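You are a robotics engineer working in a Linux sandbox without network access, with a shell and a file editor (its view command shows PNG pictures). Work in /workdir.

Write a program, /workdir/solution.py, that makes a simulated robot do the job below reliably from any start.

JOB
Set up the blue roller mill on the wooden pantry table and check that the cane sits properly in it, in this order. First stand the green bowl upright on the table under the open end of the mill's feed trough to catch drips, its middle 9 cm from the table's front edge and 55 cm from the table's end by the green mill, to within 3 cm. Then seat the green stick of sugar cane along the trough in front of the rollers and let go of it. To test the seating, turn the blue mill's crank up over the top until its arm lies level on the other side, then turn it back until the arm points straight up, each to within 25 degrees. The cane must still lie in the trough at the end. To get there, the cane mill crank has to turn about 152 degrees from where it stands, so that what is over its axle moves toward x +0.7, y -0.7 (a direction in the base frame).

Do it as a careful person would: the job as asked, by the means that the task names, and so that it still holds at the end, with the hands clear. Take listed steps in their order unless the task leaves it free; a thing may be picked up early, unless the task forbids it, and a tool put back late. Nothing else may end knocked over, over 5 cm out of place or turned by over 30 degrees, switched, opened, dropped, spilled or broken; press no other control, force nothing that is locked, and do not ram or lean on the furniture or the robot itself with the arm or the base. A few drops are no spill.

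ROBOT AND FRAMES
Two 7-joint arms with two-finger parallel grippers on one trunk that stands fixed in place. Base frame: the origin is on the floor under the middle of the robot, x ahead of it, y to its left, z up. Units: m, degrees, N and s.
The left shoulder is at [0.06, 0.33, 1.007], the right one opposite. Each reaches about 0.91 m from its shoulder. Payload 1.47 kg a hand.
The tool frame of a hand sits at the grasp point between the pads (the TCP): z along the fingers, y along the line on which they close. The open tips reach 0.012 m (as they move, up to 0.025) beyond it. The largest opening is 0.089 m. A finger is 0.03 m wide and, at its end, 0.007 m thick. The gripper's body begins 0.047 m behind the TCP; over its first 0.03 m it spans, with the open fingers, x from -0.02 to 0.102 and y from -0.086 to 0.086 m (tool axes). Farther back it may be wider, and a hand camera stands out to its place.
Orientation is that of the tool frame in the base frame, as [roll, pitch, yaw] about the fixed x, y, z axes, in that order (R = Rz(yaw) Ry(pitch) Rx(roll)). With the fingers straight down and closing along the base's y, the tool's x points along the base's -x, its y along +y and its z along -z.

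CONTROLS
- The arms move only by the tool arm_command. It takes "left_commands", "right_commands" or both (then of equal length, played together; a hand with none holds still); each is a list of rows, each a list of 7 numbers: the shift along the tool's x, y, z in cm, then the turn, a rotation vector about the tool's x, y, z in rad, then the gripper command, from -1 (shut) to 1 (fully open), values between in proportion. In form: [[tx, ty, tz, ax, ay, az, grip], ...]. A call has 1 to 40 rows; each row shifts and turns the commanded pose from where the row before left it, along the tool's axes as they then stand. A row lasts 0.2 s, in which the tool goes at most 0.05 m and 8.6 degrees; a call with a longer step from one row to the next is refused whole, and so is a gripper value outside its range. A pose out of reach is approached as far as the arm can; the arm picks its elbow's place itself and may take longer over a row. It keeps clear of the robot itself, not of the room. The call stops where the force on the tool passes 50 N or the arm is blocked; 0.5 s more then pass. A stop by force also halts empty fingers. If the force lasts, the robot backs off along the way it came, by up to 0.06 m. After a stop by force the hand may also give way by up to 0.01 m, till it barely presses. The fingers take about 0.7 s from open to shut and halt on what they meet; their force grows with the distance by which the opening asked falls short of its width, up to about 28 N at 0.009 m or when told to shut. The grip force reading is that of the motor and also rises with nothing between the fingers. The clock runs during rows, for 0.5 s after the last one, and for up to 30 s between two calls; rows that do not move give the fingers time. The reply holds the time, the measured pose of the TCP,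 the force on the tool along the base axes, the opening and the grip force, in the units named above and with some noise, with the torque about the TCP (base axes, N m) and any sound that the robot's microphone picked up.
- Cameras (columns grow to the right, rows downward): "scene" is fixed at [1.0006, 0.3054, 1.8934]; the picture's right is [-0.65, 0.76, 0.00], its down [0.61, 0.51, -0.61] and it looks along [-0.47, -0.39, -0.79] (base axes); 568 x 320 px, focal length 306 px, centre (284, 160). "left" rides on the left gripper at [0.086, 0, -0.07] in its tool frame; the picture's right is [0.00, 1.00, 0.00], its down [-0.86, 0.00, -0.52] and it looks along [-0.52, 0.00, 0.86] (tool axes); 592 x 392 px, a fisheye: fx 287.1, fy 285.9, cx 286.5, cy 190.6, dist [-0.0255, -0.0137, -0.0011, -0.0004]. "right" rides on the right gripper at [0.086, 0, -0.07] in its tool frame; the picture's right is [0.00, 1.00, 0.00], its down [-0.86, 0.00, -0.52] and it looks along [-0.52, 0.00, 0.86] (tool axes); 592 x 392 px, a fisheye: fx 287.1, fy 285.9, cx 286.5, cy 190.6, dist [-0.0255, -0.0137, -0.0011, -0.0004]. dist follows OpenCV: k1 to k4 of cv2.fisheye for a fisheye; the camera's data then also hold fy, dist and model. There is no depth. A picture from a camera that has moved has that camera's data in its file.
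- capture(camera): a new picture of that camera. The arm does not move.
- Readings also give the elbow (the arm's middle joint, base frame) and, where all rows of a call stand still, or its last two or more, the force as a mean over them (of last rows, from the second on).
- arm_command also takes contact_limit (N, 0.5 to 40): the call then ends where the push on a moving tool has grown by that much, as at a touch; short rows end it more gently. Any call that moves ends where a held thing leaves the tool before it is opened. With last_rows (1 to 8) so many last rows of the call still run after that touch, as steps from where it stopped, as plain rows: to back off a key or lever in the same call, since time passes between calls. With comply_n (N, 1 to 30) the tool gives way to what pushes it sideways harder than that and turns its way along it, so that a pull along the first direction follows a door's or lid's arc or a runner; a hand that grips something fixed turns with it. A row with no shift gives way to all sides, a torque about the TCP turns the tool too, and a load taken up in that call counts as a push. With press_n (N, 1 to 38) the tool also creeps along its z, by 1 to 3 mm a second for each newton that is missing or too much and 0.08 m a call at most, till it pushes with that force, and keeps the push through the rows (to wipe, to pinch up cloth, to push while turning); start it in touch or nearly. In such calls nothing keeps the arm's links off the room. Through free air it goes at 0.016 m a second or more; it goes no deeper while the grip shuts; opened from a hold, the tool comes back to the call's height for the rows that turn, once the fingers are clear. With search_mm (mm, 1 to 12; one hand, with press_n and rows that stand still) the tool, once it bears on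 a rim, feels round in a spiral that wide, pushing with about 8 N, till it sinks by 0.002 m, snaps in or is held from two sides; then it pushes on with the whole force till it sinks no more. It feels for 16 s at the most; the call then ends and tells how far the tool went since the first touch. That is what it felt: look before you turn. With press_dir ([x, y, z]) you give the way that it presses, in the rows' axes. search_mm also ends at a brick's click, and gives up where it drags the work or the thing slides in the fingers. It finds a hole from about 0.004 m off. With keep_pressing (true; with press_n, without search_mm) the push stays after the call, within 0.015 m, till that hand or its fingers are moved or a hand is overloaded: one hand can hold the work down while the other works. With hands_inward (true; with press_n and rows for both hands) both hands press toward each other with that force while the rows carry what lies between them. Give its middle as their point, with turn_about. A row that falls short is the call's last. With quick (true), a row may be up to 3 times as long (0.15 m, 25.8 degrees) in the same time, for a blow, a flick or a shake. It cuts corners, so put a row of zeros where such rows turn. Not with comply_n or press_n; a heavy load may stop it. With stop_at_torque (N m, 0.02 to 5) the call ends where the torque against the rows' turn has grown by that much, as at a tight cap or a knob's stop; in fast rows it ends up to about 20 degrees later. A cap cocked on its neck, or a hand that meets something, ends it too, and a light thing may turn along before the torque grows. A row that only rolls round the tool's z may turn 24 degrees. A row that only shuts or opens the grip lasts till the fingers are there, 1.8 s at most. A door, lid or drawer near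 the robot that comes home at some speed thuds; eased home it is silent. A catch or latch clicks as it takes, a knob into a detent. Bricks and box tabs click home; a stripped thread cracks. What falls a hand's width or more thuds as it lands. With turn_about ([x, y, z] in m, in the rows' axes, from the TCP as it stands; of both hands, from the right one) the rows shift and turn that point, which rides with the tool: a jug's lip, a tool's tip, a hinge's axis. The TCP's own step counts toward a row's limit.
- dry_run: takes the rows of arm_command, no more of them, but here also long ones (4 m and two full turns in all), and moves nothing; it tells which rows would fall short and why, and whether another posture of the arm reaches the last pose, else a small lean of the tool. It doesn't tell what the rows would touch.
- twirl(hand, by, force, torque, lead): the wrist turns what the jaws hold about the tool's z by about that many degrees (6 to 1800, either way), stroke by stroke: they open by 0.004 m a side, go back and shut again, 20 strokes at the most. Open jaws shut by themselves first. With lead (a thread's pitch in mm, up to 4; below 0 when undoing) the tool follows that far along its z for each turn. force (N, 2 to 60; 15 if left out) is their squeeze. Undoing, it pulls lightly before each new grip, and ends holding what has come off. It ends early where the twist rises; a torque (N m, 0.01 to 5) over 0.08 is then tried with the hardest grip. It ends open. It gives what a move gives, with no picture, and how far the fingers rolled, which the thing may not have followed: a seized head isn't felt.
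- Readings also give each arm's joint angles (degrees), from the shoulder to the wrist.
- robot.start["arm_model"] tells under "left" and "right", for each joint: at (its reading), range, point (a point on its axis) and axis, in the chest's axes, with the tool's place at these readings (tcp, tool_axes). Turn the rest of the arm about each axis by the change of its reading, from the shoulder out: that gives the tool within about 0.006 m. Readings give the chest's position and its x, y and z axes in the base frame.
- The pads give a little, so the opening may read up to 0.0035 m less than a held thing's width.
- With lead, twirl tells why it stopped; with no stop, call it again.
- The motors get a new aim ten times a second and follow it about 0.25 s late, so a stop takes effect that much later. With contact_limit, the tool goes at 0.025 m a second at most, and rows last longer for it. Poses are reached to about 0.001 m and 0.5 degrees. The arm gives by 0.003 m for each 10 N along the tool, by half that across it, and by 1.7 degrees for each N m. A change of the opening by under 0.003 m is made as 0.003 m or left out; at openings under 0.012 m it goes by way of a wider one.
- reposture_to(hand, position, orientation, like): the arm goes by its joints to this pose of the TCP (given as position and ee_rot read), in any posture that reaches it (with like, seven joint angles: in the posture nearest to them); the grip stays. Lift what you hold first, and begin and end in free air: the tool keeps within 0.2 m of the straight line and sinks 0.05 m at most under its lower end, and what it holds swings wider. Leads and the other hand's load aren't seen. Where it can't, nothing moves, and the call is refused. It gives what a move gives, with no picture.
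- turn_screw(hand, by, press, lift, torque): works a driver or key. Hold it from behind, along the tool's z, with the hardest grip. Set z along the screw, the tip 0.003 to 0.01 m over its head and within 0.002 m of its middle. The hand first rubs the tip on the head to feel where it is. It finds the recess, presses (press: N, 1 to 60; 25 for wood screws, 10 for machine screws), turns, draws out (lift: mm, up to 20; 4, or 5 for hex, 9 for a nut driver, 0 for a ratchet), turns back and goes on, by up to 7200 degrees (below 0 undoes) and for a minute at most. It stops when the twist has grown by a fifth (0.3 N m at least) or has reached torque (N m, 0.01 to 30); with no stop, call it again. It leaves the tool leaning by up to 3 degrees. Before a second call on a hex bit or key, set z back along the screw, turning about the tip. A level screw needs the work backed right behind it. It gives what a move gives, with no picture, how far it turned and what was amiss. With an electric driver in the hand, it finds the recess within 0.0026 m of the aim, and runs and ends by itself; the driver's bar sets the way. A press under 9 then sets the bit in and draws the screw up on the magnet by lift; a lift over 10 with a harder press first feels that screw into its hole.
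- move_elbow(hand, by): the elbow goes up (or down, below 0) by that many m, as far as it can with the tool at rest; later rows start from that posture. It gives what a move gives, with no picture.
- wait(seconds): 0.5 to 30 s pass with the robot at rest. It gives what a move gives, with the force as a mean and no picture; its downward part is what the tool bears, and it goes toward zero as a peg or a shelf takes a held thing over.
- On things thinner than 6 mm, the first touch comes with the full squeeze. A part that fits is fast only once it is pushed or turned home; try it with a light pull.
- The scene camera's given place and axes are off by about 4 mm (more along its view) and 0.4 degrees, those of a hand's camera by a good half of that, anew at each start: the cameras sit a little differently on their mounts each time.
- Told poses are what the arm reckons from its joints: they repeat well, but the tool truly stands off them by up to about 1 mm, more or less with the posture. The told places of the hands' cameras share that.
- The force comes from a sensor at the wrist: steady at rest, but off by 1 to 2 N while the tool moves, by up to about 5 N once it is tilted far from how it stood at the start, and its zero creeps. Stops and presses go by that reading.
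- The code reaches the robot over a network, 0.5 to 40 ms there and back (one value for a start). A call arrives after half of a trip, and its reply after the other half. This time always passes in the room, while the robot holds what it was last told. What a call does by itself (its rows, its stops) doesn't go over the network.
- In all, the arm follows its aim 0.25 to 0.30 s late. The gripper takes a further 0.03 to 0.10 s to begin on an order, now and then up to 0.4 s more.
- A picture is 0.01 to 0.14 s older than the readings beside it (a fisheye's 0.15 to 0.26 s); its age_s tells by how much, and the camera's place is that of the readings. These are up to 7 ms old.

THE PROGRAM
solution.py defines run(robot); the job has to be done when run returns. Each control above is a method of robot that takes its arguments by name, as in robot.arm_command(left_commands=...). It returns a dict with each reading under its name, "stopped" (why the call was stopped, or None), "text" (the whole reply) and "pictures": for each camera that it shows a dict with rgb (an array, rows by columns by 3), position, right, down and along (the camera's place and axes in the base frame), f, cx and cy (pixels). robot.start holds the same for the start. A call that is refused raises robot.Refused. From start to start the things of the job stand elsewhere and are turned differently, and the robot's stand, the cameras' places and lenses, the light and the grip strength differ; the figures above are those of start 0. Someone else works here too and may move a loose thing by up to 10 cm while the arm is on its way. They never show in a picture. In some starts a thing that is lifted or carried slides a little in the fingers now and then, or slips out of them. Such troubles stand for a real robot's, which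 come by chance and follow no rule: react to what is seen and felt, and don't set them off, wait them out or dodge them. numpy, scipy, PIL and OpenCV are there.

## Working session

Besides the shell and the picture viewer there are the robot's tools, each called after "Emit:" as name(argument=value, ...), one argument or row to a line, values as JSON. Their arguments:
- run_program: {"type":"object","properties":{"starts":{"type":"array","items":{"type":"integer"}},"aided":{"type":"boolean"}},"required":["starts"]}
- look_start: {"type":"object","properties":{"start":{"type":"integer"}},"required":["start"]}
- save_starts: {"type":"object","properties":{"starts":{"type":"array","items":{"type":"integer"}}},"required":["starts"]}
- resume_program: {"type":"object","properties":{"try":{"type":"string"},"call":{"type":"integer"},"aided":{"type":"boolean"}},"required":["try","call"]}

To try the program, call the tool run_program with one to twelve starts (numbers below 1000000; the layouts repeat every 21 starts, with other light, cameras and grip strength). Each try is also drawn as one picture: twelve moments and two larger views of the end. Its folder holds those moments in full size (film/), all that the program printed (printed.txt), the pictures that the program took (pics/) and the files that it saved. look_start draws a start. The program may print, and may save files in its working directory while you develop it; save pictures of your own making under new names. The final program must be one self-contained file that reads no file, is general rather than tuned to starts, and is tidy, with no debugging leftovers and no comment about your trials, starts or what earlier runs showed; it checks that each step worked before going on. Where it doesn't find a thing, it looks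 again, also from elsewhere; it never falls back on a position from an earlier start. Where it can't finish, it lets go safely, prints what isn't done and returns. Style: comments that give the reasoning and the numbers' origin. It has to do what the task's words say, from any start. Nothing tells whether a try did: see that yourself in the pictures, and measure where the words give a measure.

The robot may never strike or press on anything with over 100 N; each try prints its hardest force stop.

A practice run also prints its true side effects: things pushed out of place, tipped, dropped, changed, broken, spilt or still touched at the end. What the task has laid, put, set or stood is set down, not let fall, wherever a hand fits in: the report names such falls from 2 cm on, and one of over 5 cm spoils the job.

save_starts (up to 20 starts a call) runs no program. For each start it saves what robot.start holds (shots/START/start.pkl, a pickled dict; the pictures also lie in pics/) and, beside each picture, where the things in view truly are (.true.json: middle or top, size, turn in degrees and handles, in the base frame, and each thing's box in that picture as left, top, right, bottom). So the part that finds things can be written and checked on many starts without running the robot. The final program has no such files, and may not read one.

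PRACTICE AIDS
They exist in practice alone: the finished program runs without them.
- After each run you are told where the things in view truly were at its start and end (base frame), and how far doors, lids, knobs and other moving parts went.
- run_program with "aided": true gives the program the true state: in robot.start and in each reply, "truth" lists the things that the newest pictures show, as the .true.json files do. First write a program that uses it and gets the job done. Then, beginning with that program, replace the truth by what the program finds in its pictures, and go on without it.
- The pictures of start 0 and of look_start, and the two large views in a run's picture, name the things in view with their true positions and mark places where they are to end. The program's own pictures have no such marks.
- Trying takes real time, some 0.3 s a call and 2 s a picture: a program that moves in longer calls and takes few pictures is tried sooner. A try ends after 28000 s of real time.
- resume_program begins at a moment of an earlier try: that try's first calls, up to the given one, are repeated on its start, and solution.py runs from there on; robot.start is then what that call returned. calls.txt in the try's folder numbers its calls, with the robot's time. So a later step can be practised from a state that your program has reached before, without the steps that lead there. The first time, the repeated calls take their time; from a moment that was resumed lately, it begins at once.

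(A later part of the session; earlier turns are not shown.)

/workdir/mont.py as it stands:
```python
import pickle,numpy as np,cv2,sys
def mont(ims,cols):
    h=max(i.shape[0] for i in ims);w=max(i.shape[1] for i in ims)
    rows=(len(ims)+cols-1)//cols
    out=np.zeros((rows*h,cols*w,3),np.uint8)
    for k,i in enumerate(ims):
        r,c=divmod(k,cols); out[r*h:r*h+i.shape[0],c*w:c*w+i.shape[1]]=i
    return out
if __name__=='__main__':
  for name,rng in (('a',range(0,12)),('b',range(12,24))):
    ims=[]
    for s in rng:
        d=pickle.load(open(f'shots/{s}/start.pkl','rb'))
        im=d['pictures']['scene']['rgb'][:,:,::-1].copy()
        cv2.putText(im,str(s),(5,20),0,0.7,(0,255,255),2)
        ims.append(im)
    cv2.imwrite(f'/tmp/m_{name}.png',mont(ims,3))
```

```bash
cd /workdir && cat dev/p2_vision.py
```

```text
# ---------------------------------------------------------------------------------- seeing

def ramp(value, low, high):
    """0 at low, 1 at high."""
    return np.clip((value - low) / (high - low), 0, 1)


def hit(origin, rays, boxes, pad=0.0):
    """How far each ray runs until it enters one of the boxes; inf if it never does."""
    nearest = np.full(len(rays), np.inf)
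    inverse = 1 / np.where(np.abs(rays) < 1e-9, 1e-9, rays).T
    for low, high in np.asarray(boxes, float):
        a, b = (low - pad - origin)[:, None] * inverse, (high + pad - origin)[:, None] * inverse
        enter, leave = np.minimum(a, b).max(0), np.maximum(a, b).min(0)
        nearest = np.where((enter <= leave) & (leave > 0), np.minimum(nearest, enter), nearest)
    return nearest


def box_miss(origin, rays, boxes):
    """By how much each ray misses the boxes, by separating axes; below 0 inside their outline."""
    size, sine = np.abs(rays), np.sqrt(1.000001 - rays ** 2)
    misses = []
    for low, high in np.asarray(boxes, float):
        half = (high - low) / 2
        width = size[:, [1, 2, 0]] * half[[2, 0, 1]] + size[:, [2, 0, 1]] * half[[1, 2, 0]]
        misses.append(((np.abs(np.cross(rays, low + half - origin)) - width) / sine).max(1))
    return np.min(misses, 0)


def rod_miss(origin, rays, centre, axis, radius, length):
    """The same for a cylinder with flat ends."""
    slant = np.abs(rays @ axis)
    sine = np.sqrt(1.000001 - slant ** 2)
    across = np.cross(rays, axis) / sine[:, None]
    sideways = np.abs(across @ (centre - origin))
    lengthwise = np.abs(np.cross(across, rays) @ (centre - origin))
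    end_face = slant * np.sqrt(np.maximum(radius ** 2 - sideways ** 2, 0))
    return np.maximum(sideways - radius, lengthwise - length / 2 * sine - end_face)


def on_plane(origin, rays, point, normal=UP):
    """Where the rays meet a plane; far away for those that run away from it."""
    run = ((point - origin) @ normal) / (rays @ normal + 1e-12)
    return origin + np.where(run > 0, run, 1e3)[:, None] * rays


def gripper_boxes(opening):
    """What a hand hides from its own camera, in its tool frame: body, fingers and knuckles."""
    y, tip = opening / 2, 0.023 - 1.5 * opening ** 2        # the tips draw back as the fingers open
    boxes = [((-0.04, -0.065, -0.16), (0.045, 0.065, -0.056))]
    for x, inner, outer, back, front in ((0.014, y, y + 0.013, -0.03, tip), (0.012, y + 0.002, y + 0.027, -0.06, tip - 0.042)):
        boxes += [((-x, inner, back), (x, outer, front)), ((-x, -outer, back), (x, -inner, front))]
    return boxes


class View:
    """A picture as one ray for each pixel, with how well (0 to 1) the pixel shows each colour."""

    def __init__(self, picture, tool=None, opening=None):
        self.size = picture["rgb"].shape[:2]
        self.origin, self.focal = np.array(picture["position"]), picture["f"]
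        rows, columns = np.indices(self.size).reshape(2, -1)
        x = (columns - picture["cx"]) / picture["f"]
        y = (rows - picture["cy"]) / picture.get("fy", picture["f"])
        z, self.usable = np.ones_like(x), np.ones(len(x), bool)
        if picture.get("model") == "fisheye":
            radius = angle = np.hypot(x, y) + 1e-9
            for _ in range(4):
                angle = radius / np.polyval([*picture["dist"][::-1], 1], angle ** 2)
            z, self.usable = radius / np.tan(angle), radius < 0.98      # the lens is black beyond
        self.rays = unit(np.column_stack([x, y, z]) @ np.array([picture["right"], picture["down"], picture["along"]]))
        if tool is not None:
            position, axes = tool
            self.usable &= np.isinf(hit((self.origin - position) @ axes, self.rays @ axes, gripper_boxes(opening), 0.002))

        # Differences between the channels are taken as shares of the brightest one, so that exposure
        # drops out; the 12 keeps the grain of dark pixels from counting. Each ramp lies between a
        # thing's share and its background's: blue paint 0.3 and more against 0.1 for tinted greys,
        # the bowl 0.55 against 0.25 for the green mill, the cane 0.2 to 0.3 against 0.03 for wood.
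        red, green, blue = cv2.split(cv2.GaussianBlur(picture["rgb"].astype(np.float32), (0, 0), 0.7))
        value = np.maximum(np.maximum(red, green), blue) + 12
        warmth = (red - blue) / value
        bowl = ramp((green - np.maximum(red, blue)) / value, 0.2, 0.4)
        lime = ramp((green - (red + blue) / 2) / value, 0.07, 0.15) * ramp(warmth, 0.02, 0.12)
        lime *= ramp((green - red) / value, 0.35, 0.25)
        block = np.ones((5, 5))                 # bridges the cane's glint, and removes the bowl's lime fringe
        lime = cv2.morphologyEx(lime, cv2.MORPH_CLOSE, block) * (1 - cv2.dilate(bowl, block))
        colours = {
            "blue": ramp(-warmth, 0.1, 0.24) * ramp((blue - green) / value, -0.08, 0),
            "green": bowl,
            "lime": lime,
            "steel": np.maximum(ramp(warmth, 0.18, 0.06), lime) * (1 - bowl),       # with the cane in it
            "wood": ramp((red - blue) / max(np.percentile(red - blue, 80), 10), 0.25, 0.5),  # unlike the dim floor
        }
        self.colours = {name: colour.ravel() for name, colour in colours.items()}


# A shape is made from a few values. It has a colour, a centre and a size that bounds it; miss() tells
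# by how much rays pass outside its outline, and unclear() on which rays its colour can't be foretold.

class Body:
    """The mill's blue frame, from the values of the mill's Frame."""

    colour, size = "blue", 0.2

    def __init__(self, values):
        self.mill = Frame(*values)
        self.centre = self.mill.base([AXLE[0], 0, (TABLE_Z + 1.124) / 2])

    def miss(self, origin, rays):
        return box_miss(self.mill.local(origin), rays @ self.mill.axes, FRAME_BOXES)

    def unclear(self, origin, rays):
        origin, rays = self.mill.local(origin), rays @ self.mill.axes
        return hit(origin, rays, [INSIDE_BOX, TROUGH_BOX]) < hit(origin, rays, FRAME_BOXES)


class Trough:
    """The steel trough against the table, from the same values. Its flanks mirror the wood."""

    colour, size = "steel", 0.1

    def __init__(self, values):
        self.mill = Frame(*values)
        self.centre = self.mill.base([0, 0, WALL_Z])

    def miss(self, origin, rays):
        return box_miss(self.mill.local(origin), rays @ self.mill.axes, TROUGH_SHEETS)

    def unclear(self, origin, rays):
        origin, rays = self.mill.local(origin), rays @ self.mill.axes
        behind = on_plane(origin, rays, TABLE_Z * UP)[:, 0]
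        return ((hit(origin, rays, TROUGH_FLANKS) < hit(origin, rays, TROUGH_SHEETS) + 0.001)
                | np.isfinite(hit(origin, rays, FRAME_BOXES + [INSIDE_BOX], 0.004))
                | (behind < TABLE_BOX[0][0] + 0.01) | (behind > TABLE_BOX[1][0] - 0.01))


class Crank:
    """The crank's blue arm, from the mill's values and the crank's angle."""

    name, colour, size = "crank", "blue", CRANK_RADIUS / 2 + ARM_RADIUS

    def __init__(self, values):
        self.mill, self.angle = Frame(*values[:4]), values[4]
        self.centre = self.mill.base(crank_point(self.angle, ARM_Y, CRANK_RADIUS / 2))
        self.axis = self.mill.inward * np.sin(self.angle) + UP * np.cos(self.angle)
        self.handle = self.mill.base(crank_point(self.angle, HANDLE_Y))

    def miss(self, origin, rays):
        return rod_miss(origin, rays, self.centre, self.axis, ARM_RADIUS, CRANK_RADIUS + ARM_RADIUS)

    def unclear(self, origin, rays):
        mill = hit(self.mill.local(origin), rays @ self.mill.axes, FRAME_BOXES + [INSIDE_BOX, TROUGH_BOX], 0.003)
        return np.isfinite(mill) | (rod_miss(origin, rays, self.handle, self.mill.along, HANDLE_RADIUS, HANDLE_LENGTH) < 0)

    def balls(self):
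        arm = self.centre + np.linspace(-0.07, 0.07, 8)[:, None] * self.axis
        return np.r_[arm, self.handle + np.linspace(-0.03, 0.04, 5)[:, None] * self.mill.along], 0.014


class Corner:
    """The table's front edge and its end by the green mill, from their corner's x, y and yaw."""

    colour, size = "wood", 0.42

    def __init__(self, values):
        self.frame = Frame(*values, TABLE_Z)
        self.centre = self.frame.base([0, -0.33, 0])

    def miss(self, origin, rays):
        x, y, _ = self.frame.local(on_plane(origin, rays, TABLE_Z * UP)).T
        return np.maximum(-x, y)

    def unclear(self, origin, rays):
        x, y, _ = self.frame.local(on_plane(origin, rays, TABLE_Z * UP)).T
        return (x > 0.25) | (y < -0.7)          # things stand in the way beyond


class Loose:
    """A round thing that can be carried, from its centre and its axis."""

    def __init__(self, values):
        self.centre, self.axis = np.array(values[:3]), unit(values[3:])
        self.values = np.r_[self.centre, self.axis]

    def carried(self, before, after):
        """Where it goes with a hand that moves between these poses."""
        spin = after[1] @ before[1].T
        return type(self)(np.r_[after[0] + spin @ (self.centre - before[0]), spin @ self.axis])


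class Bowl(Loose):
    """The bowl's rim, which bounds its green inside. The outside mirrors the table."""

    name, colour, size = "bowl", "green", BOWL_RADIUS

    def miss(self, origin, rays, depth=0.0, radius=BOWL_RADIUS):
        centre = self.centre - depth * self.axis
        return np.linalg.norm(on_plane(origin, rays, centre, self.axis) - centre, axis=1) - radius

    def unclear(self, origin, rays):
        wall = np.min([self.miss(origin, rays, *ring) for ring in BOWL_RINGS], 0)
        return (wall < 0) & (self.miss(origin, rays) > 0.002)

    def balls(self):
        return self.centre - 0.016 * UP + 0.048 * np.array([heading(k * np.pi / 6) for k in range(12)]), 0.022


class Cane(Loose):
    name, colour, size = "cane", "lime", CANE_LENGTH / 2

    def miss(self, origin, rays):
        return rod_miss(origin, rays, self.centre, self.axis, CANE_RADIUS, CANE_LENGTH)

    def unclear(self, origin, rays):
        return np.zeros(len(rays), bool)

    def balls(self):
        return self.centre + np.linspace(-0.07, 0.07, 8)[:, None] * self.axis, 0.015


def samples(view, shape, band, mill):
    """Rays on the shape and in a band round it, the colour seen on them, and which of them count."""
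    offset = shape.centre - view.origin
    distance = np.linalg.norm(offset)
    cone = min(1.3 * (shape.size + band) / distance, 1.4)
    index = np.flatnonzero(view.rays @ offset > distance * np.cos(cone))
    count = int(6000 * max(1, 0.1 * shape.size / band))     # leaves a thousand or so in the band
    index = np.random.default_rng(0).permutation(index)[:count]
    index = index[shape.miss(view.origin, view.rays[index]) < band]
    rays = view.rays[index]
    shown = view.usable[index] & ~shape.unclear(view.origin, rays)
    if mill is not None:                        # the mill, grown by two pixels, may stand in front
        boxes = FRAME_BOXES + TROUGH_SHEETS + [ROLLER_BOX]
        shown &= hit(mill.local(view.origin), rays @ mill.axes, boxes, 2 * distance / view.focal) > distance - 0.02
    return rays, view.colours[shape.colour][index], shown


def fit(kinds, view, guess, spread, reach, mill=None, finest=0.0):
    """The values for which these kinds of shape lie best on their colours.

    spread tells how far each value may be off (0 holds it), reach how far the outline may be off.
    The outline is blurred that widely at first and sharpened in steps, down to about a pixel.
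    """
    guess, spread = np.array(guess, float), np.array(spread, float)
    free = np.diag(spread)[spread > 0]
    steps = np.zeros(len(free))
    finest = max(finest, 0.8 * np.linalg.norm(kinds[0](guess).centre - view.origin) / view.focal)
    widest = max(reach / 3, finest)
    for blur in np.geomspace(widest, finest, 2 + int(np.log2(widest / finest))):
        cues = []
        for kind in kinds:
            shape = kind(guess + steps @ free)
            rays, seen, shown = samples(view, shape, 4 * blur, mill)
            edge = shown & (shape.miss(view.origin, rays) > -4 * blur)
            cues.append((kind, rays[edge][:1500], seen[edge][:1500]))

        def residuals(trial):
            # Neighbouring pixels err alike, so an outline weighs as 400 pixels however many it has.
            errors = [(expit(-kind(guess + trial @ free).miss(view.origin, rays) / blur) - seen)
                      * np.sqrt(400 / (len(seen) + 100)) for kind, rays, seen in cues]
            return np.concatenate([trial] + errors)

        steps = least_squares(residuals, steps, method="lm", ftol=1e-3, diff_step=1e-4, max_nfev=60).x
    return guess + steps @ free


def match(view, shape, mill=None):
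    """The colour's share inside the outline less its share just outside: near 1 for a true find.

    It falls off where less than 30 percent of the shape can be seen.
    """
    rays, seen, shown = samples(view, shape, 0.012, mill)
    miss = shape.miss(view.origin, rays)
    inside, outside = seen[shown & (miss < 0)], seen[shown & (miss > 0.002)]
    return inside.sum() / max(len(inside), 0.3 * np.sum(miss < 0), 30) - outside.sum() / max(len(outside), 1)


def best_match(view, shapes, mill=None):
    """The shape that matches best, or None. Glints and shade cost a true one up to a third."""
    scores = [match(view, shape, mill) for shape in shapes]
    return shapes[np.argmax(scores)] if shapes and max(scores) > 0.6 else None


def patches(view, colour, height, least_area):
    """The larger patches of a colour, each as points on the level plane at that height."""
    mask = ((view.colours[colour] > 0.5) & view.usable).reshape(view.size).astype(np.uint8)
    _, labels, stats, _ = cv2.connectedComponentsWithStats(cv2.morphologyEx(mask, cv2.MORPH_OPEN, np.ones((2, 2))))
    for label in 1 + np.argsort(-stats[1:, cv2.CC_STAT_AREA])[:25]:
        points = on_plane(view.origin, view.rays[labels.ravel() == label], height * UP)
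        middle = np.median(points, 0)
        area = len(points) * (np.linalg.norm(middle - view.origin) / view.focal) ** 2
        if area > least_area and np.linalg.norm(middle[:2]) < 1.4:      # no arm reaches farther
            yield middle, points


def refit_mill(view, mill, reach=0.015):
    """The mill's frame as this view shows it, or None. Things measured against it share its errors."""
    values = fit([Body, Trough], view, mill.values, [reach, reach, 3 * reach, 0.002], reach)
    return Frame(*values) if best_match(view, [Body(values)]) else None


def find_mill(view):
    """The mill's frame, or None. Its trough points to the table's front, the robot's side."""
    bodies = []
    for middle, _ in patches(view, "blue", 1.0, 0.004):     # a sixth of the mill's smaller side
        for yaw in np.arctan2(middle[1], middle[0]) + np.radians([-60, -30, 0, 30, 60]):
            guess = [*(middle - AXLE[0] * heading(yaw))[:2], yaw, 0]
            bodies.append(Body(fit([Body], view, guess, [0.05, 0.05, 0.3, 0], 0.05, finest=0.006)))
    body = best_match(view, bodies)
    mill = body and refit_mill(view, body.mill, 0.03)
    return mill and refit_mill(view, mill)


def find_bowl_place(view, mill):
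    """The place that the task's two measures give on the table, or None if its edges aren't clear."""
    guess = [*mill.base([TABLE_BOX[0][0], TABLE_BOX[1][1], 0])[:2], mill.yaw]
    corner = best_match(view, [Corner(fit([Corner], view, guess, [0.05, 0.05, 0.05], 0.04))])
    return corner and corner.frame.base([FROM_EDGE, -FROM_END, 0])


def over_table(mill, point):
    low, high = np.array(TABLE_BOX)[:, :2]
    return np.all((low < mill.local(point)[:2]) & (mill.local(point)[:2] < high))


def find_bowl(view, mill):
    """The bowl where it stands upright on the table, or None."""
    return best_match(view, [
        Bowl(fit([Bowl], view, [*middle, *UP], [0.05, 0.05, 0, 0, 0, 0], 0.04, mill))
        for middle, _ in patches(view, "green", TABLE_Z + BOWL_HEIGHT, 0.001) if over_table(mill, middle)], mill)


def find_cane(view, mill):
    """The cane where it lies on the table, or None."""
    canes = []
    for middle, points in patches(view, "lime", TABLE_Z + CANE_RADIUS, 0.0005):
        if over_table(mill, middle):
            axis = np.linalg.svd(points - points.mean(0), full_matrices=False)[2][0]
            canes.append(Cane(fit([Cane], view, [*middle, *axis], [0.05, 0.05, 0, 0.3, 0.3, 0], 0.04, mill)))
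    return best_match(view, canes, mill)


def find_cane_in_trough(view, mill):
    """The cane where it lies lengthwise on the trough's floor, or None."""
    canes = [Cane(fit([Cane], view, [*mill.base([x, 0, TROUGH_Z + CANE_RADIUS]), *mill.inward],
                      [0.03, 0.03, 0, 0.1, 0.1, 0], 0.02, mill)) for x in (0.01, -0.03, -0.07)]
    # The walls leave it 11 mm to each side and some 8 degrees; a little is added for the view's error.
    return best_match(view, [cane for cane in canes if abs(mill.local(cane.centre)[1]) < 0.014
                             and abs(cane.axis @ mill.along) < 0.17], mill)


def find_crank(view, mill):
    """The crank, or None. In steps of 3 degrees its tip moves by less than the arm's thickness."""
    cranks = [Crank([*mill.values, angle]) for angle in np.radians(np.arange(-180, 180, 3))]
    nearest = max(cranks, key=lambda crank: match(view, crank))
    return best_match(view, [Crank(fit([Crank], view, [*mill.values, nearest.angle], [0, 0, 0, 0, 0.05], 0.01))])
```

```bash
cd /workdir && cat dev/p1_motion.py; cat dev/p4_dev.py dev/tv.py dev/data.py dev/views.py
```

```text
"""Set up the cane mill: bowl under the trough, cane in the trough, crank over and back.

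The things are found by fitting their outlines to the colours in the pictures. Each grasp is
planned on the arm's model before the arm moves, and each step ends with a look or a reading
that tells whether it worked. A step that did not work is begun anew from what is seen then.

Lengths are in m and angles in rad. A pose is (position, axes), with the axes as columns.
"""
import itertools
from collections import namedtuple
from functools import partial

import cv2
import numpy as np
from scipy.optimize import least_squares
from scipy.spatial.transform import Rotation
from scipy.special import expit

UP = np.array([0.0, 0.0, 1.0])
FULL_OPENING = 0.089                            # from the robot's description

# The task's own measures: the bowl's middle from the table's front edge and from its end, and the
# crank's two stops. Crank angles count from straight up, positive away from the trough.
FROM_EDGE, FROM_END = 0.09, 0.55
LEVEL, UPRIGHT = np.pi / 2, 0.0

# Sizes measured on the things themselves. Places are in the mill's frame: the origin lies on the
# floor under the trough's middle, x runs toward the rollers and y toward the green mill.
TABLE_Z, TROUGH_Z, WALL_Z = 0.84, 1.027, 1.044  # table top, trough floor, top of the trough's walls
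BOWL_RADIUS, BOWL_HEIGHT = 0.065, 0.056
BOWL_RINGS = [(0.012, 0.062), (0.024, 0.057), (0.036, 0.05), (0.048, 0.04)]   # depth under the rim, radius
CANE_RADIUS, CANE_LENGTH = 0.013, 0.16
AXLE = np.array([0.125, 0.0, 1.074])
CRANK_RADIUS, ARM_RADIUS, ARM_Y = 0.15, 0.005, -0.091
HANDLE_RADIUS, HANDLE_LENGTH, HANDLE_Y = 0.011, 0.075, -0.135

# Boxes are (lowest corner, highest corner).
FRAME_BOXES = [
    ((0.08, 0.055, TABLE_Z), (0.17, 0.073, 1.120)),       # side plates
    ((0.08, -0.073, TABLE_Z), (0.17, -0.055, 1.120)),
    ((0.08, -0.055, 1.106), (0.17, 0.055, 1.124)),        # lid
    ((0.08, 0.055, TABLE_Z), (0.17, 0.099, 0.846)),       # feet
    ((0.08, -0.099, TABLE_Z), (0.17, -0.055, 0.846)),
]
INSIDE_BOX = ((0.079, -0.054, TABLE_Z), (0.171, 0.054, 1.106))      # the room between the plates
ROLLER_BOX = ((0.104, -0.055, 0.96), (0.17, 0.055, 1.106))
TROUGH_BOX = ((-0.085, -0.027, 1.024), (0.085, 0.027, WALL_Z))
TROUGH_SHEETS = [
    ((-0.085, -0.027, 1.024), (0.085, 0.027, TROUGH_Z)),
    ((-0.085, 0.024, 1.024), (0.085, 0.027, WALL_Z)),
    ((-0.085, -0.027, 1.024), (0.085, -0.024, WALL_Z)),
]
TROUGH_FLANKS = [((-0.085, y, 1.024), (0.085, y, WALL_Z - 0.001)) for y in (-0.027, 0.027)]
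TABLE_BOX = ((-0.195, -1.11, 0.0), (0.365, 0.55, TABLE_Z))
# Three boxes cover the disc that the crank can sweep; they stand in for it until it is measured.
CRANK_BOXES = [(AXLE + [-x, -0.175, -z], AXLE + [x, -0.085, z]) for x, z in ((0.162, 0.08), (0.13, 0.13), (0.08, 0.162))]
# The rest of the pantry, as keep-out zones for the arms.
ROOM_BOXES = [
    ((0.365, -2.0, 0.0), (1.0, 2.0, 3.0)),                # wall
    ((-0.45, 0.55, 0.0), (0.365, 1.3, 0.92)),             # freezer
    ((0.03, 0.33, TABLE_Z), (0.31, 0.52, 1.32)),          # green mill with its dish
    ((0.18, 0.235, 0.92), (0.22, 0.34, 1.09)),            # its crank
    ((0.04, -0.43, TABLE_Z), (0.28, -0.33, 0.93)),        # nutcracker
    ((0.21, -0.40, TABLE_Z), (0.31, -0.36, 1.21)),        # its lever
    ((0.12, -1.2, 1.25), (0.365, -0.45, 1.8)),            # shelf
    ((-0.18, -0.34, TABLE_Z), (-0.01, -0.17, 0.885)),     # nut dish
    ((-0.14, 0.41, TABLE_Z), (0.0, 0.52, 0.915)),         # mug
]


# ---------------------------------------------------------------------------------- geometry

def unit(v):
    v = np.asarray(v, float)
    return v / np.linalg.norm(v, axis=-1, keepdims=True)


def turn(vector):
    return Rotation.from_rotvec(vector).as_matrix()


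def heading(angle):
    return np.array([np.cos(angle), np.sin(angle), 0.0])


def leaning(toward, tilt):
    """Straight down, leant by tilt toward a level direction."""
    return toward * np.sin(tilt) - UP * np.cos(tilt)


def tool_axes(z, x):
    """Axes with this z, and x as near as can be to the given one."""
    z = unit(z)
    x = unit(x - (x @ z) * z)
    return np.column_stack([x, np.cross(z, x), z])


def between(a, b, count):
    """Evenly spaced poses after a, up to and including b."""
    (p0, r0), (p1, r1) = a, b
    spin = Rotation.from_matrix(r1 @ r0.T).as_rotvec()
    shares = np.arange(1, count + 1) / count
    return [(p0 + s * (p1 - p0), r @ r0) for s, r in zip(shares, turn(shares[:, None] * spin))]


def shifted(pose, by):
    return pose[0] + by, pose[1]


def backed(pose, by):
    """The pose drawn back along its own fingers."""
    return shifted(pose, -by * pose[1][:, 2])


def crank_point(angle, y, radius=CRANK_RADIUS):
    return AXLE + [radius * np.sin(angle), y, radius * np.cos(angle)]


class Frame:
    """A level frame in the base frame. For the mill, z only takes up a camera's error in height."""

    def __init__(self, x, y, yaw, z=0.0):
        self.values = np.array([x, y, yaw, z], float)
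        self.origin = np.array([x, y, z], float)
        self.axes = turn(yaw * UP)
        self.yaw, self.inward, self.along = yaw, self.axes[:, 0], self.axes[:, 1]

    def base(self, points):
        return np.asarray(points, float) @ self.axes.T + self.origin

    def local(self, points):
        return (np.asarray(points, float) - self.origin) @ self.axes


# ---------------------------------------------------------------------------------- planning

class Arm:
    """Kinematics from robot.start["arm_model"]; q holds one posture in each row."""

    FINGER_BALLS, HAND_BALLS = 6, 18            # how many of the first balls() belong to each

    def __init__(self, start, name):
        model = start["arm_model"][name]
        origin, axes = np.array(start["chest position"]), np.array(start["chest axes"]).T
        self.home = np.radians(model["at"])
        self.low, self.high = np.radians(model["range"]).T
        self.points = np.array(model["point"]) @ axes.T + origin
        self.axes = unit(np.array(model["axis"]) @ axes.T)
        self.tcp = axes @ model["tcp"] + origin
        self.tool = Rotation.from_matrix(axes @ np.array(model["tool_axes"]).T).as_matrix()

    def forward(self, q):
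        """The tool's positions and axes, and a point on each joint's axis with its direction."""
        count = len(q)
        spin, shift = np.tile(np.eye(3), (count, 1, 1)), np.zeros((count, 3))
        points, axes = np.empty((count, 7, 3)), np.empty((count, 7, 3))
        for j in range(7):
            points[:, j], axes[:, j] = spin @ self.points[j] + shift, spin @ self.axes[j]
            spin = spin @ turn((q[:, j:j + 1] - self.home[j]) * self.axes[j])
            shift = points[:, j] - spin @ self.points[j]
        return spin @ self.tcp + shift, spin @ self.tool, points, axes

    def solve(self, position, axes, q, steps):
        """Postures for these poses by the least joint motion, as rows move the arm; and which got there."""
        lever = 0.25                            # weighs turns against shifts: about the hand's length
        for step in range(steps + 1):
            p, r, points, joint_axes = self.forward(q)
            spin = Rotation.from_matrix(axes @ r.transpose(0, 2, 1)).as_rotvec()
            error = np.hstack([position - p, lever * spin])
            if step == steps:
                return q, np.linalg.norm(error, axis=1) < 0.001
            jac = np.concatenate([np.cross(joint_axes, p[:, None] - points), lever * joint_axes], 2)
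            damped = jac.transpose(0, 2, 1) @ jac + 1e-4 * np.eye(6)
            change = (jac @ np.linalg.solve(damped, error[..., None]))[..., 0]
            change /= np.maximum(1, np.abs(change).max(1, keepdims=True) / 0.4)
            q = np.clip(q + change, self.low + 0.08, self.high - 0.08)

    def balls(self, q, opening):
        """Centres and radii of balls that cover the arm, sized from its description and pictures."""
        p, r, points, axes = self.forward(q)
        y, sides = opening / 2, (-1, 1)
        hand = [(x, s * (y + 0.005), 0.015, 0.009) for s in sides for x in (-0.008, 0.008)]       # tips
        hand += [(0, s * (y + 0.008), -0.012, 0.018) for s in sides]                              # fingers
        hand += [(0, s * (y + 0.024), -0.055, 0.022) for s in sides]                              # knuckles
        hand += [(0, s * 0.024, -0.072, 0.036) for s in sides] + [(0, s * 0.015, -0.125, 0.042) for s in sides]
        hand += [(-0.04, 0, -0.1, 0.028), (0.09, 0, -0.085, 0.027), (0.055, 0, -0.11, 0.02)]      # plug, camera
        hand = np.array(hand + [(0, 0, z, 0.048) for z in (-0.175, -0.22, -0.265)])               # flange
        shoulder, upper, elbow, wrist = (points[:, j] for j in (1, 2, 3, 5))
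        forearm = axes[:, 4] * np.sign(np.sum(axes[:, 4] * (wrist - elbow), 1, keepdims=True))
        links = [(wrist - t * forearm, 0.06) for t in (0, 0.07, 0.14, 0.21)]
        links += [(wrist + 0.06 * axes[:, 5], 0.055), (wrist + 0.04 * axes[:, 5] - 0.08 * forearm, 0.06)]
        links += [((wrist - 0.21 * forearm + elbow) / 2 - 0.05 * axes[:, 3], 0.07)]
        links += [(elbow, 0.07), (elbow - 0.07 * axes[:, 3], 0.065)]
        links += [(shoulder + t * (upper - shoulder), 0.07) for t in (0.55, 0.8)]
        centres = [p[:, None] + hand[:, :3] @ r.transpose(0, 2, 1), np.stack([c for c, _ in links], 1)]
        return np.concatenate(centres, 1), np.r_[hand[:, 3], [radius for _, radius in links]]


class Space:
    """What one arm has to keep clear of: boxes in the mill's frame, and groups of (centres, radii)."""

    def __init__(self, arm, mill, boxes, balls, rng):
        self.arm, self.mill, self.rng = arm, mill, rng
        self.boxes = np.array(boxes + [TROUGH_BOX, TABLE_BOX])
        self.centres = np.concatenate([centres for centres, _ in balls])
        self.radii = np.concatenate([np.broadcast_to(radii, len(centres)) for centres, radii in balls])

    def gaps(self, points, radii, boxes):
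        local = self.mill.local(points)[..., None, :]
        outside = np.maximum(boxes[:, 0] - local, local - boxes[:, 1])
        to_boxes = np.linalg.norm(np.maximum(outside, 0), axis=-1) + np.minimum(outside.max(-1), 0)
        to_balls = np.linalg.norm(points[..., None, :] - self.centres, axis=-1) - self.radii
        return (np.minimum(to_boxes.min(-1), to_balls.min(-1)) - radii).min(1)

    def clearance(self, q, opening, working=False):
        """The smallest gap of each posture. Fingers at work may come close, and down to trough and table."""
        centres, radii = self.arm.balls(q, opening)
        n, m = Arm.FINGER_BALLS, Arm.HAND_BALLS
        fingers = self.gaps(centres[:, :n], radii[:n], self.boxes[:-2] if working else self.boxes)
        rest = self.gaps(centres[:, n:], radii[n:], self.boxes)
        foot = centres[:, :m] - self.arm.points[0]          # the hand against the arm's own foot
        foot[..., 2] = np.maximum(foot[..., 2] - 0.05, 0)
        own = (np.linalg.norm(foot, axis=-1) - 0.11 - radii[:m]).min(1)
        return np.min([fingers + (0.01 if working else 0), rest, own], 0)

    def postures(self, position, axes, now, tries=10):
        """Postures for these poses, solved from the present one and from scattered elbow-up ones."""
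        spread = self.rng.normal(size=(len(position), tries, 7)) * [0.6, 0.3, 0.6, 0.3, 0.9, 0.4, 0]
        seeds = [0, 0.2, 0, 1.5, 0, 1.2, 0] + spread
        reach = position - self.arm.points[0]
        seeds[..., 0] = self.arm.axes[0, 2] * np.arctan2(reach[:, 1], reach[:, 0])[:, None]
        seeds[..., 0] += 0.3 * spread[..., 0] - 0.8 * spread[..., 2]    # joint 3 turns the same way as joint 1
        seeds[..., 6] = np.linspace(-2.6, 2.6, tries)
        seeds[:, 0] = now
        index = np.repeat(np.arange(len(position)), tries)
        q, reached = self.arm.solve(position[index], axes[index], seeds.reshape(-1, 7), 25)
        return index[reached], q[reached]

    def choose(self, paths, penalties, now, opening):
        """Cost, number and first posture of the best of equally long paths; None if none is free."""
        position = np.array([[p for p, _ in path] for path in paths])
        axes = np.array([[r for _, r in path] for path in paths])
        index, q = self.postures(position[:, 0], axes[:, 0], now)
        track, gap = np.empty((len(q), 0, 7)), np.full(len(q), np.inf)
        for k in range(position.shape[1]):
            if not len(q):
                break
            after, good = self.arm.solve(position[index, k], axes[index, k], q, 4)
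            gap = np.minimum(gap, self.clearance(after, opening, working=True))
            good &= (gap > 0) & (np.abs(after - q).max(1) < 0.7)        # a larger jump is a singular pose
            index, q, gap = index[good], after[good], gap[good]
            track = np.concatenate([track[good], q[:, None]], 1)
        if not len(q):
            return None
        to_limit = np.minimum(track - self.arm.low, self.arm.high - track).min((1, 2))
        bend = track[:, :, 3]
        # Room comes first (3 cm are wanted, 1 cm badly), then distance from the joints' limits and from
        # a stretched or folded elbow; short ways and an untwisted upper arm settle the rest.
        cost = (np.asarray(penalties)[index]
                + 100 * np.maximum(0.03 - gap, 0) + 300 * np.maximum(0.01 - gap, 0)
                + 4 * np.maximum(0.35 - to_limit, 0)
                + 3 * np.maximum(0.8 - bend.min(1), 0) + 2 * np.maximum(bend.max(1) - 2.6, 0)
                + 0.075 * np.abs(np.diff(track, axis=1)).sum((1, 2))
                + 0.08 * np.abs(track[:, 0] - now) @ [1, 1, 1, 1, 1, 1, 0.5]
                + 0.3 * np.abs(track[:, :, 2]).max(1))
        best = np.argmin(cost)
        return cost[best], index[best], track[best, 0]

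    def route(self, start, goal, opening):
        """Postures, the goal last, between which the joints can run straight; None if none are found."""
        shares = np.linspace(0, 1, 25)
        at_start, at_goal = self.clearance(np.array([start, goal]), opening)

        def free(a, b, gap_a=1.0, gap_b=1.0):
            q = a + shares[:, None] * (b - a)
            p = self.arm.forward(q)[0]
            line = p[0] + shares[:, None] * (p[-1] - p[0])
            # reposture_to allows 0.2 m off the line and 0.05 m of sinking; a quarter is kept in hand.
            if np.linalg.norm(p - line, axis=1).max() > 0.15 or p[:, 2].min() < min(p[0, 2], p[-1, 2]) - 0.035:
                return False
            # 4 cm of room on the way; from an end that has less, the room only has to grow.
            wanted = np.minimum(gap_a + 0.1 * shares, gap_b + 0.1 * (1 - shares)) - 0.004
            return np.all(self.clearance(q, opening) >= np.minimum(wanted, 0.04))

        if free(start, goal, at_start, at_goal):
            return [goal]
        count = 1500
        vias = start + self.rng.uniform(0, 1, (count, 1)) * (goal - start)
        vias += self.rng.normal(size=(count, 7)) * self.rng.uniform(0.05, 0.6, (count, 1))
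        vias = np.clip(vias, self.arm.low + 0.2, self.arm.high - 0.2)
        vias = vias[self.clearance(vias, opening) > 0.05]
        detour = np.linalg.norm(vias - start, axis=1) + np.linalg.norm(vias - goal, axis=1)
        firsts, lasts = [], []
        for via in vias[np.argsort(detour)][:400]:
            first, last = free(start, via, gap_a=at_start), free(via, goal, gap_b=at_goal)
            if first and last:
                return [via, goal]
            firsts += [via] if first else []
            lasts += [via] if last else []
        return next(([a, b, goal] for a, b in itertools.product(firsts[:15], lasts[:15]) if free(a, b)), None)


# ======== dev wrapper (never in the final file)
import pickle, time, traceback
np.set_printoptions(precision=1, suppress=True, linewidth=200)
LOG, PICS, TH, CUR = [], [], {}, {}
def say(*a): LOG.append(' '.join(str(x) for x in a))
def _truthline():
    if 'cane mill trough' not in TH: return ''
    if 'm' not in CUR:
        t = TH['cane mill trough']; CUR['m'] = Frame(*t['top'][:2], np.radians(t['yaw']))
    m = CUR['m']; b, c, k = TH.get('bowl'), TH.get('piece of sugar cane'), TH.get('cane mill crank')
    return ' '.join([f"B{(1000*m.local(b['centre'])).round().astype(int)}t{b['tilt']}" if b else '',
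        f"C{(1000*m.local(c['centre'])).round().astype(int)}y{(c['yaw']-np.degrees(m.yaw)+90)%180-90:.0f}h{1000*(c['foot_top_z'][1]-c['foot_top_z'][0]):.0f}" if c else '', f"K{k['now']-180:.1f}" if k else ''])
class Spy:
    def __init__(s, robot): s.r = robot; s.start = robot.start; s.Refused = robot.Refused; s.note(robot.start); s.last = robot.start; s.n = 0
    def note(s, r):
        for t in r.get('truth') or []:
            if t['name'] == 'bowl' and t['size'][0] < .12: continue
            TH[t['name']] = t
    def __getattr__(s, name):
        def call(**kw):
            s.n += 1
            try: r = getattr(s.r, name)(**kw)
            except s.r.Refused as e:
                say('  REFUSED', name, e); raise
            s.note(r)
            if name == 'capture':
                c = kw['camera']; PICS.append(dict(tag=CUR.get('tag', ''), cam=c, pic=r['pictures'][c], truth=r.get('truth', []), last={k: v for k, v in s.last.items() if k not in ('pictures', 'arm_model', 'truth')}))
                say(f'  #{s.n} pic{len(PICS)-1} {c} t={s.last["clock"]}', _truthline())
            else:
                s.last = r; j = CUR['job']; h = j.hand.name
                extra = [l for l in r['text'].split('\n') if l and not l.startswith(('left', 'right', 'chest', 'clock', 'truth'))]
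                if name != 'wait' or extra:
                    m = CUR.get('m') or j.mill or Frame(0, 0, 0)
                    say(f'  #{s.n} {name[:3]} {h[0]} t={r["clock"]} p', (1000*m.local(r[h+'_position'])).round().astype(int), 'F', np.array(r[h+'_wrist_force'])@m.axes, 'w', r[h+'_gripper_width'], r['stopped'] or '', str(extra)[:200] if extra else '')
            return r
        return call
def _wrap(cls, name, show=None):
    f = getattr(cls, name)
    def g(self, *a, **k):
        t = time.process_time()
        if name in ('survey', 'stand_bowl', 'seat_cane', 'test_crank', 'measure_crank'): CUR['tag'] = name; say(name)
        try: r = f(self, *a, **k)
        except Failed as e:
            if name == 'advance': say('FAILED', e); CUR.setdefault('fails', []).append(str(e))
            raise
        if show: say(f' {name}', show(self, r, *a), f'({time.process_time()-t:.1f}s)')
        return r
    setattr(cls, name, g)
def _loc(t):
    m = CUR.get('m') or CUR['job'].mill
    return t and f'{(1000*m.local(t.centre)).round().astype(int)}ax{(100*t.axis@m.axes).round().astype(int)}'
def _mill(j):
    m = CUR.get('m') or j.mill
    return f'mill{1000*m.local(j.mill.origin)[:2]} {np.degrees(j.mill.yaw-m.yaw):.1f} place{1000*m.local(j.place)[:2]}'
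_wrap(Job, 'advance'); _wrap(Job, 'stand_bowl', lambda j, r: _loc(j.bowl)); _wrap(Job, 'seat_cane', lambda j, r: _loc(j.cane)); _wrap(Job, 'test_crank')
_wrap(Job, 'survey', lambda j, r: f'{_mill(j)} bowl {_loc(j.bowl)} cane {_loc(j.cane)}')
_wrap(Job, 'measure_crank', lambda j, r, *a: f'{np.degrees(j.crank.angle):.1f}')
_wrap(Job, 'corrected', lambda j, r, put, goal, v: f'seen={j.held_at is j.hand.pose} {_loc(j.held)} shift{1000*(r[0]-put[0])@j.mill.axes} turn {np.degrees(Rotation.from_matrix(r[1]@put[1].T).magnitude()):.1f}')
_wrap(Job, 'lower', lambda j, r, *a: f'{1000*r:.1f}')
_wrap(Job, 'take', lambda j, r, *a: _loc(j.held))
_wrap(Job, 'begin', lambda j, r, *a: f'{j.hand.name} pen {r.penalty:.2f} z{(100*r.path[0][1][:,2]@j.mill.axes).round()} q{np.degrees(j.hand.joints).round()}')
_wrap(Space, 'choose', lambda s, r, *a: r and f'{r[0]:.2f}')
_wrap(Space, 'route', lambda s, r, *a: r and len(r))
_init = Job.__init__
def _init2(self, robot): CUR['job'] = self; _init(self, robot)
Job.__init__ = _init2
_run = run
def run(robot):
    spy = Spy(robot); _truthline()
    try: _run(spy)
    except Exception:
        say(traceback.format_exc()); print(traceback.format_exc()[-600:])
    finally:
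        print('t', spy.last['clock'], CUR.get('fails', ''))
        open('log.txt', 'w').write('\n'.join(LOG) + '\n'); pickle.dump(PICS, open('log.pkl', 'wb'))
import sys,time;sys.path.insert(0,'/workdir/dev')
from data import *
import cam as CAM
exec(open('/workdir/dev/p1_motion.py').read());exec(open('/workdir/dev/p2_vision.py').read())
np.set_printoptions(precision=1,suppress=True,linewidth=200)
def mkview(e):
    h=e['cam'];l=e['last']
    if h=='scene': return View(e['pic'])
    return View(e['pic'],(np.array(l[h+'_position']),Rotation.from_euler('xyz',l[h+'_ee_rot'],degrees=True).as_matrix()),l[h+'_gripper_width'])
def truemill(o,M): return Frame(o[0],o[1],np.arctan2(M[1,0],M[0,0]))
def overlay(pic,v,things,gamma=.6,scale=1):
    im=(255*(pic['rgb'][:,:,::-1]/255.)**gamma).astype(np.uint8).copy()
    im=cv2.resize(im,None,fx=scale,fy=scale,interpolation=cv2.INTER_CUBIC)
    def draw(f,col):
        f=cv2.resize(f.reshape(v.size).astype(np.float32),None,fx=scale,fy=scale,interpolation=cv2.INTER_LINEAR)
        cs,_=cv2.findContours((f<0).astype(np.uint8),cv2.RETR_LIST,cv2.CHAIN_APPROX_NONE)
        for c in cs:
            c=c[::2,0];im[c[:,1],c[:,0]]=col
    draw(v.usable-.5,(255,0,255))
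    for t in things: draw(np.where(v.rays@(t.centre-v.origin)>0,t.miss(v.origin,v.rays),1),(0,0,255))
    return im
def millerr(m,val): return np.r_[1000*m.local([val[0],val[1],val[3]]),np.degrees((val[2]-m.values[2]+np.pi)%(2*np.pi)-np.pi)]
def bowlerr(m,th,b): return 1000*(m.local(b.centre)-m.local(np.array(th['bowl']['centre'])+[0,0,.028]))
def caneerr(m,th,c):
    t=th['piece of sugar cane'];a=heading(np.radians(t['yaw']));d=c.centre-np.array(t['centre'])
    return np.r_[1000*d@a,1000*d@np.cross(UP,a),1000*d[2],(np.degrees(np.arctan2(c.axis[1],c.axis[0]))-t['yaw']+90)%180-90]
import sys,glob;sys.path.insert(0,'/workdir/dev');sys.path.insert(0,'/workdir')
from cam import *
import tf
def things(lst):
    th={}
    for t in lst:
        if t['name']=='bowl' and t['size'][0]<.12: continue
        th.setdefault(t['name'],t)
    return th
def starts():
    for f in sorted(glob.glob('/workdir/shots/*/start.pkl'),key=lambda f:int(f.split('/')[-2])):
        s=int(f.split('/')[-2]);d=pickle.load(open(f,'rb'));th=tf.truth(s)
        o,M=frame_of(th.values());yield s,d,th,o,M
def logs(pat='00[56]_*'):
    for f in sorted(glob.glob(f'/workdir/runs/{pat}/log.pkl')):
        s=int(f.split('start')[-1].split('/')[0]);L=pickle.load(open(f,'rb'))
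        th=tf.truth(s%21);o,M=frame_of(th.values())
        for e in L:
            th=dict(th);th.update(things(e.get('truth',[])))
            yield s,e,th,o,M
import pickle,cv2,sys,numpy as np
sys.path.insert(0,'/workdir')
from mont import mont
L=pickle.load(open(f'/workdir/runs/{sys.argv[1]}/log.pkl','rb'))
cams=sys.argv[2].split(',');tags=sys.argv[3].split(',') if len(sys.argv)>3 else None
ims=[]
for e in L:
    if (e['cam'] in cams or ('hand' in cams and e['cam']!='scene')) and (tags is None or any(e['tag'].startswith(t) for t in tags)):
        im=e['pic']['rgb'][:,:,::-1].copy();cv2.putText(im,e['tag'],(5,25),0,.8,(0,255,255),2);ims.append(cv2.resize(im,None,fx=.7,fy=.7,interpolation=cv2.INTER_AREA))
cv2.imwrite('/tmp/z.png',mont(ims,4))
```

```bash
cd /workdir && cat > dev/show.py <<'E'
import pickle,cv2,sys,numpy as np
sys.path.insert(0,'/workdir')
from mont import mont
L=pickle.load(open(f'/workdir/runs/{sys.argv[1]}/log.pkl','rb'))
ims=[]
for i in map(int,sys.argv[2].split(',')):
    e=L[i];im=(255*(e['pic']['rgb'][:,:,::-1]/255.)**.8).astype(np.uint8).copy();cv2.putText(im,f"{i} {e['tag']}",(5,25),0,.7,(0,255,255),2);ims.append(im)
cv2.imwrite('/tmp/z.png',mont(ims,int(sys.argv[3]) if len(sys.argv)>3 else 3))
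E
python3 dev/show.py 007_start0 5,6,7,11,19,20; ls runs/007_start0 runs/007_start0/film; grep -n "crank" -A28 dev/ex3.py | sed -n 1,70p
```

```text
runs/007_start0:
calls.txt
film
film.png
log.pkl
log.txt
pics
printed.txt
solution.py

runs/007_start0/film:
00_0s.png
01_14s.png
02_31s.png
03_48s.png
04_66s.png
05_87s.png
06_97s.png
07_120s.png
08_143s.png
09_170s.png
10_201s.png
11_231s.png
22:        for c in (('scene',h) if tag in('bowl_left','cane_left','crank_left','crank_270','cane_over') else (h,)):
23-            r=s.robot.capture(camera=c);s.note(r);s.log.append(dict(tag=tag,cam=c,pic=r['pictures'][c],truth=r['truth'],last={k:v for k,v in s.last.items() if k not in('pictures','arm_model')}))
24-        b,c=s.th['bowl'],s.th['piece of sugar cane']
25:        print(' look',tag,'t',s.last['clock'],'bowl',s.mill.local(b['centre']),b['tilt'],'cane',s.mill.local(c['centre']),c['yaw'],c['foot_top_z'],'crank',s.th['cane mill crank']['now'])
26-    def q(s,h): return np.radians(s.last[h+'_joint angles'])
27-    def pose(s,h): return np.array(s.last[h+'_position']),Rotation.from_euler('xyz',s.last[h+'_ee_rot'],degrees=True).as_matrix()
28-    def bowl(s): return np.r_[s.th['bowl']['centre'][:2],TABLE_Z]
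29-    def cane(s):
30-        t=s.th['piece of sugar cane'];return np.array(t['centre']),heading(np.radians(t['yaw']))
31-    def space(s,h,skip=()):
32-        o='left' if h=='right' else 'right'
33-        c,r=s.arms[o].balls(s.q(o)[None],.089)
34-        balls=[(c,r+.02),([[-.03,0,z] for z in np.arange(.75,1.8,.07)],.06)]
35:        a=np.radians(s.th['cane mill crank']['now']-180)
36:        if 'crank' not in skip: balls+=[(s.mill.base([crank_point(a,y) for y in np.linspace(-.095,-.165,5)]),.014),(s.mill.base([crank_point(a,-.09,r) for r in np.linspace(0,.14,8)]),.012)]
37-        if 'cane' not in skip:
38-            c,d=s.cane();balls+=[(c+np.linspace(-.07,.07,8)[:,None]*d,.015)]
39-        if 'bowl' not in skip: balls+=[([s.bowl()+.04*UP+.048*heading(a) for a in np.arange(12)*np.pi/6],.022)]
40-        return Space(s.mill,s.arms[h],balls)
41-    def travel(s,h,q):
42-        rt=s.space(h).route(s.q(h),q,s.opening[h])
43-        print(' route',None if rt is None else len(rt))
44-        for v in rt:
45-            p,r,_,_=s.arms[h].forward(v[None])
46-            s.last=s.robot.reposture_to(hand=h,position=p[0].tolist(),orientation=Rotation.from_matrix(r[0]).as_euler('xyz',degrees=True).tolist(),like=np.degrees(v).tolist())
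47-            s.aim[h]=s.pose(h)
48-            if s.last['stopped'] or np.abs(s.q(h)-v).max()>.1: print('  rep',np.degrees(v).round(0),np.degrees(s.q(h)-v).round(0),s.last['stopped'])
49-    def move(s,h,poses,opening=None,step=.025,**kw):
50-        if opening is not None: s.opening[h]=opening
51-        g=2*s.opening[h]/FULL_OPENING-1
52-        at=s.aim[h];rows=[];q=s.q(h)[None]
53-        for tgt in poses:
54-            n=int(max(1,np.ceil(np.linalg.norm(tgt[0]-at[0])/step),np.ceil(Rotation.from_matrix(at[1].T@tgt[1]).magnitude()/np.radians(6))))
55-            for nx in between(at,tgt,n):
56-                rows.append([*map(float,100*at[1].T@(nx[0]-at[0])),*map(float,Rotation.from_matrix(at[1].T@nx[1]).as_rotvec()),g]);at=nx
57-                q,ok=s.arms[h].solve(at[0][None],at[1][None],q,3)
58-        for k in range(0,len(rows),40):
59-            s.last=s.robot.arm_command(**{h+'_commands':rows[k:k+40]},**kw)
60-        s.aim[h]=s.pose(h) if s.last['stopped'] else at
61-        print('  mv',len(rows),'q',np.degrees(s.q(h)).round(0),'dq',np.degrees(s.q(h)-q[0]).round(0),'err',1000*s.mill.axes.T@(s.pose(h)[0]-at[0]),'F',s.mill.axes.T@s.last[h+'_wrist_force'],'w',s.last[h+'_gripper_width'],s.last['stopped'])
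62-        extra=[l for l in s.last['text'].split('\n') if not l.startswith(('left','right','chest','clock'))]
63-        if extra: print('   text:',extra)
64-    def grip(s,h,w):
--
127:    def crank_pose(s,a,tilt):
128-        m=s.mill;z=lean(m.inward,tilt)
129:        return m.base(crank_point(a,-.14))-.003*z,tool_axes(z,-m.along)
130:    def do_crank(s):
131:        a0=np.radians(s.th['cane mill crank']['now']-180);cands=[]
132-        for t0,t1 in itertools.product((-30,-15,0,15,30),(20,30,40,50)):
133:            f=lambda a,t0=t0,t1=t1:s.crank_pose(a,np.radians(t0+(t1-t0)*(a-a0)/(np.pi/2-a0)))
134-            path=[backed(f(a0),.08)]+[f(a) for a in np.r_[np.linspace(a0,np.pi/2,11),np.linspace(np.pi/2,0,7)[1:]]]+[backed(f(0),.04),backed(f(0),.07)]
135-            cands.append(dict(path=path,pen=-(t1-t0)*.01,info=(t0,t1),f=f))
136:        pl=s.plan(cands,.04,('crank',));h=pl['hand'];f=pl['f']
137:        s.grip(h,.055);s.travel(h,pl['track'][0]);s.look(h,'crank_pre')
138:        s.move(h,[f(a0)],contact_limit=5);s.grip(h,0);s.look(h,'crank_held')
139-        A=np.r_[np.linspace(a0,np.pi/2,6),np.linspace(np.pi/2,0,4)[1:]]
140-        for a,b in zip(A,A[1:]):
141-            s.move(h,[f(x) for x in np.linspace(a,b,7)[1:]])
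142:            if b==0 or b>1.57: s.look(h,'crank_%d'%(np.degrees(b)+180))
143:        s.grip(h,.05);s.move(h,[backed(s.pose(h),.07)]);s.look(h,'crank_left')
144-    def survey(s,h):
145-        m=s.mill;cands=[]
146-        lens=np.array([0.086,0,-0.07]);cz=unit([-0.5175,0,0.8557]);cam=np.c_[[0,1,0],np.cross(cz,[0,1,0]),cz]
147-        for x,y,z,down in itertools.product((-.24,-.29,-.34),(.05,-.02,-.1),(1.2,1.26),(1,-1)):
148-            c=m.base([x,y,z]);t=m.base([0,.06,.95]);zz=unit(t-c);yy=unit(down*m.inward-(down*m.inward@zz)*zz)
149-            R=np.c_[np.cross(yy,zz),yy,zz]@cam.T
150-            cands.append(dict(path=[(c-R@lens,R)],pen=10*np.linalg.norm([x+.24,y-.05]),info=(x,y,z,down)))
151-        r=s.space(h).choose([c['path'] for c in cands],[c['pen'] for c in cands],s.q(h),.089)
152-        if r is None: print('no survey',h);return
```

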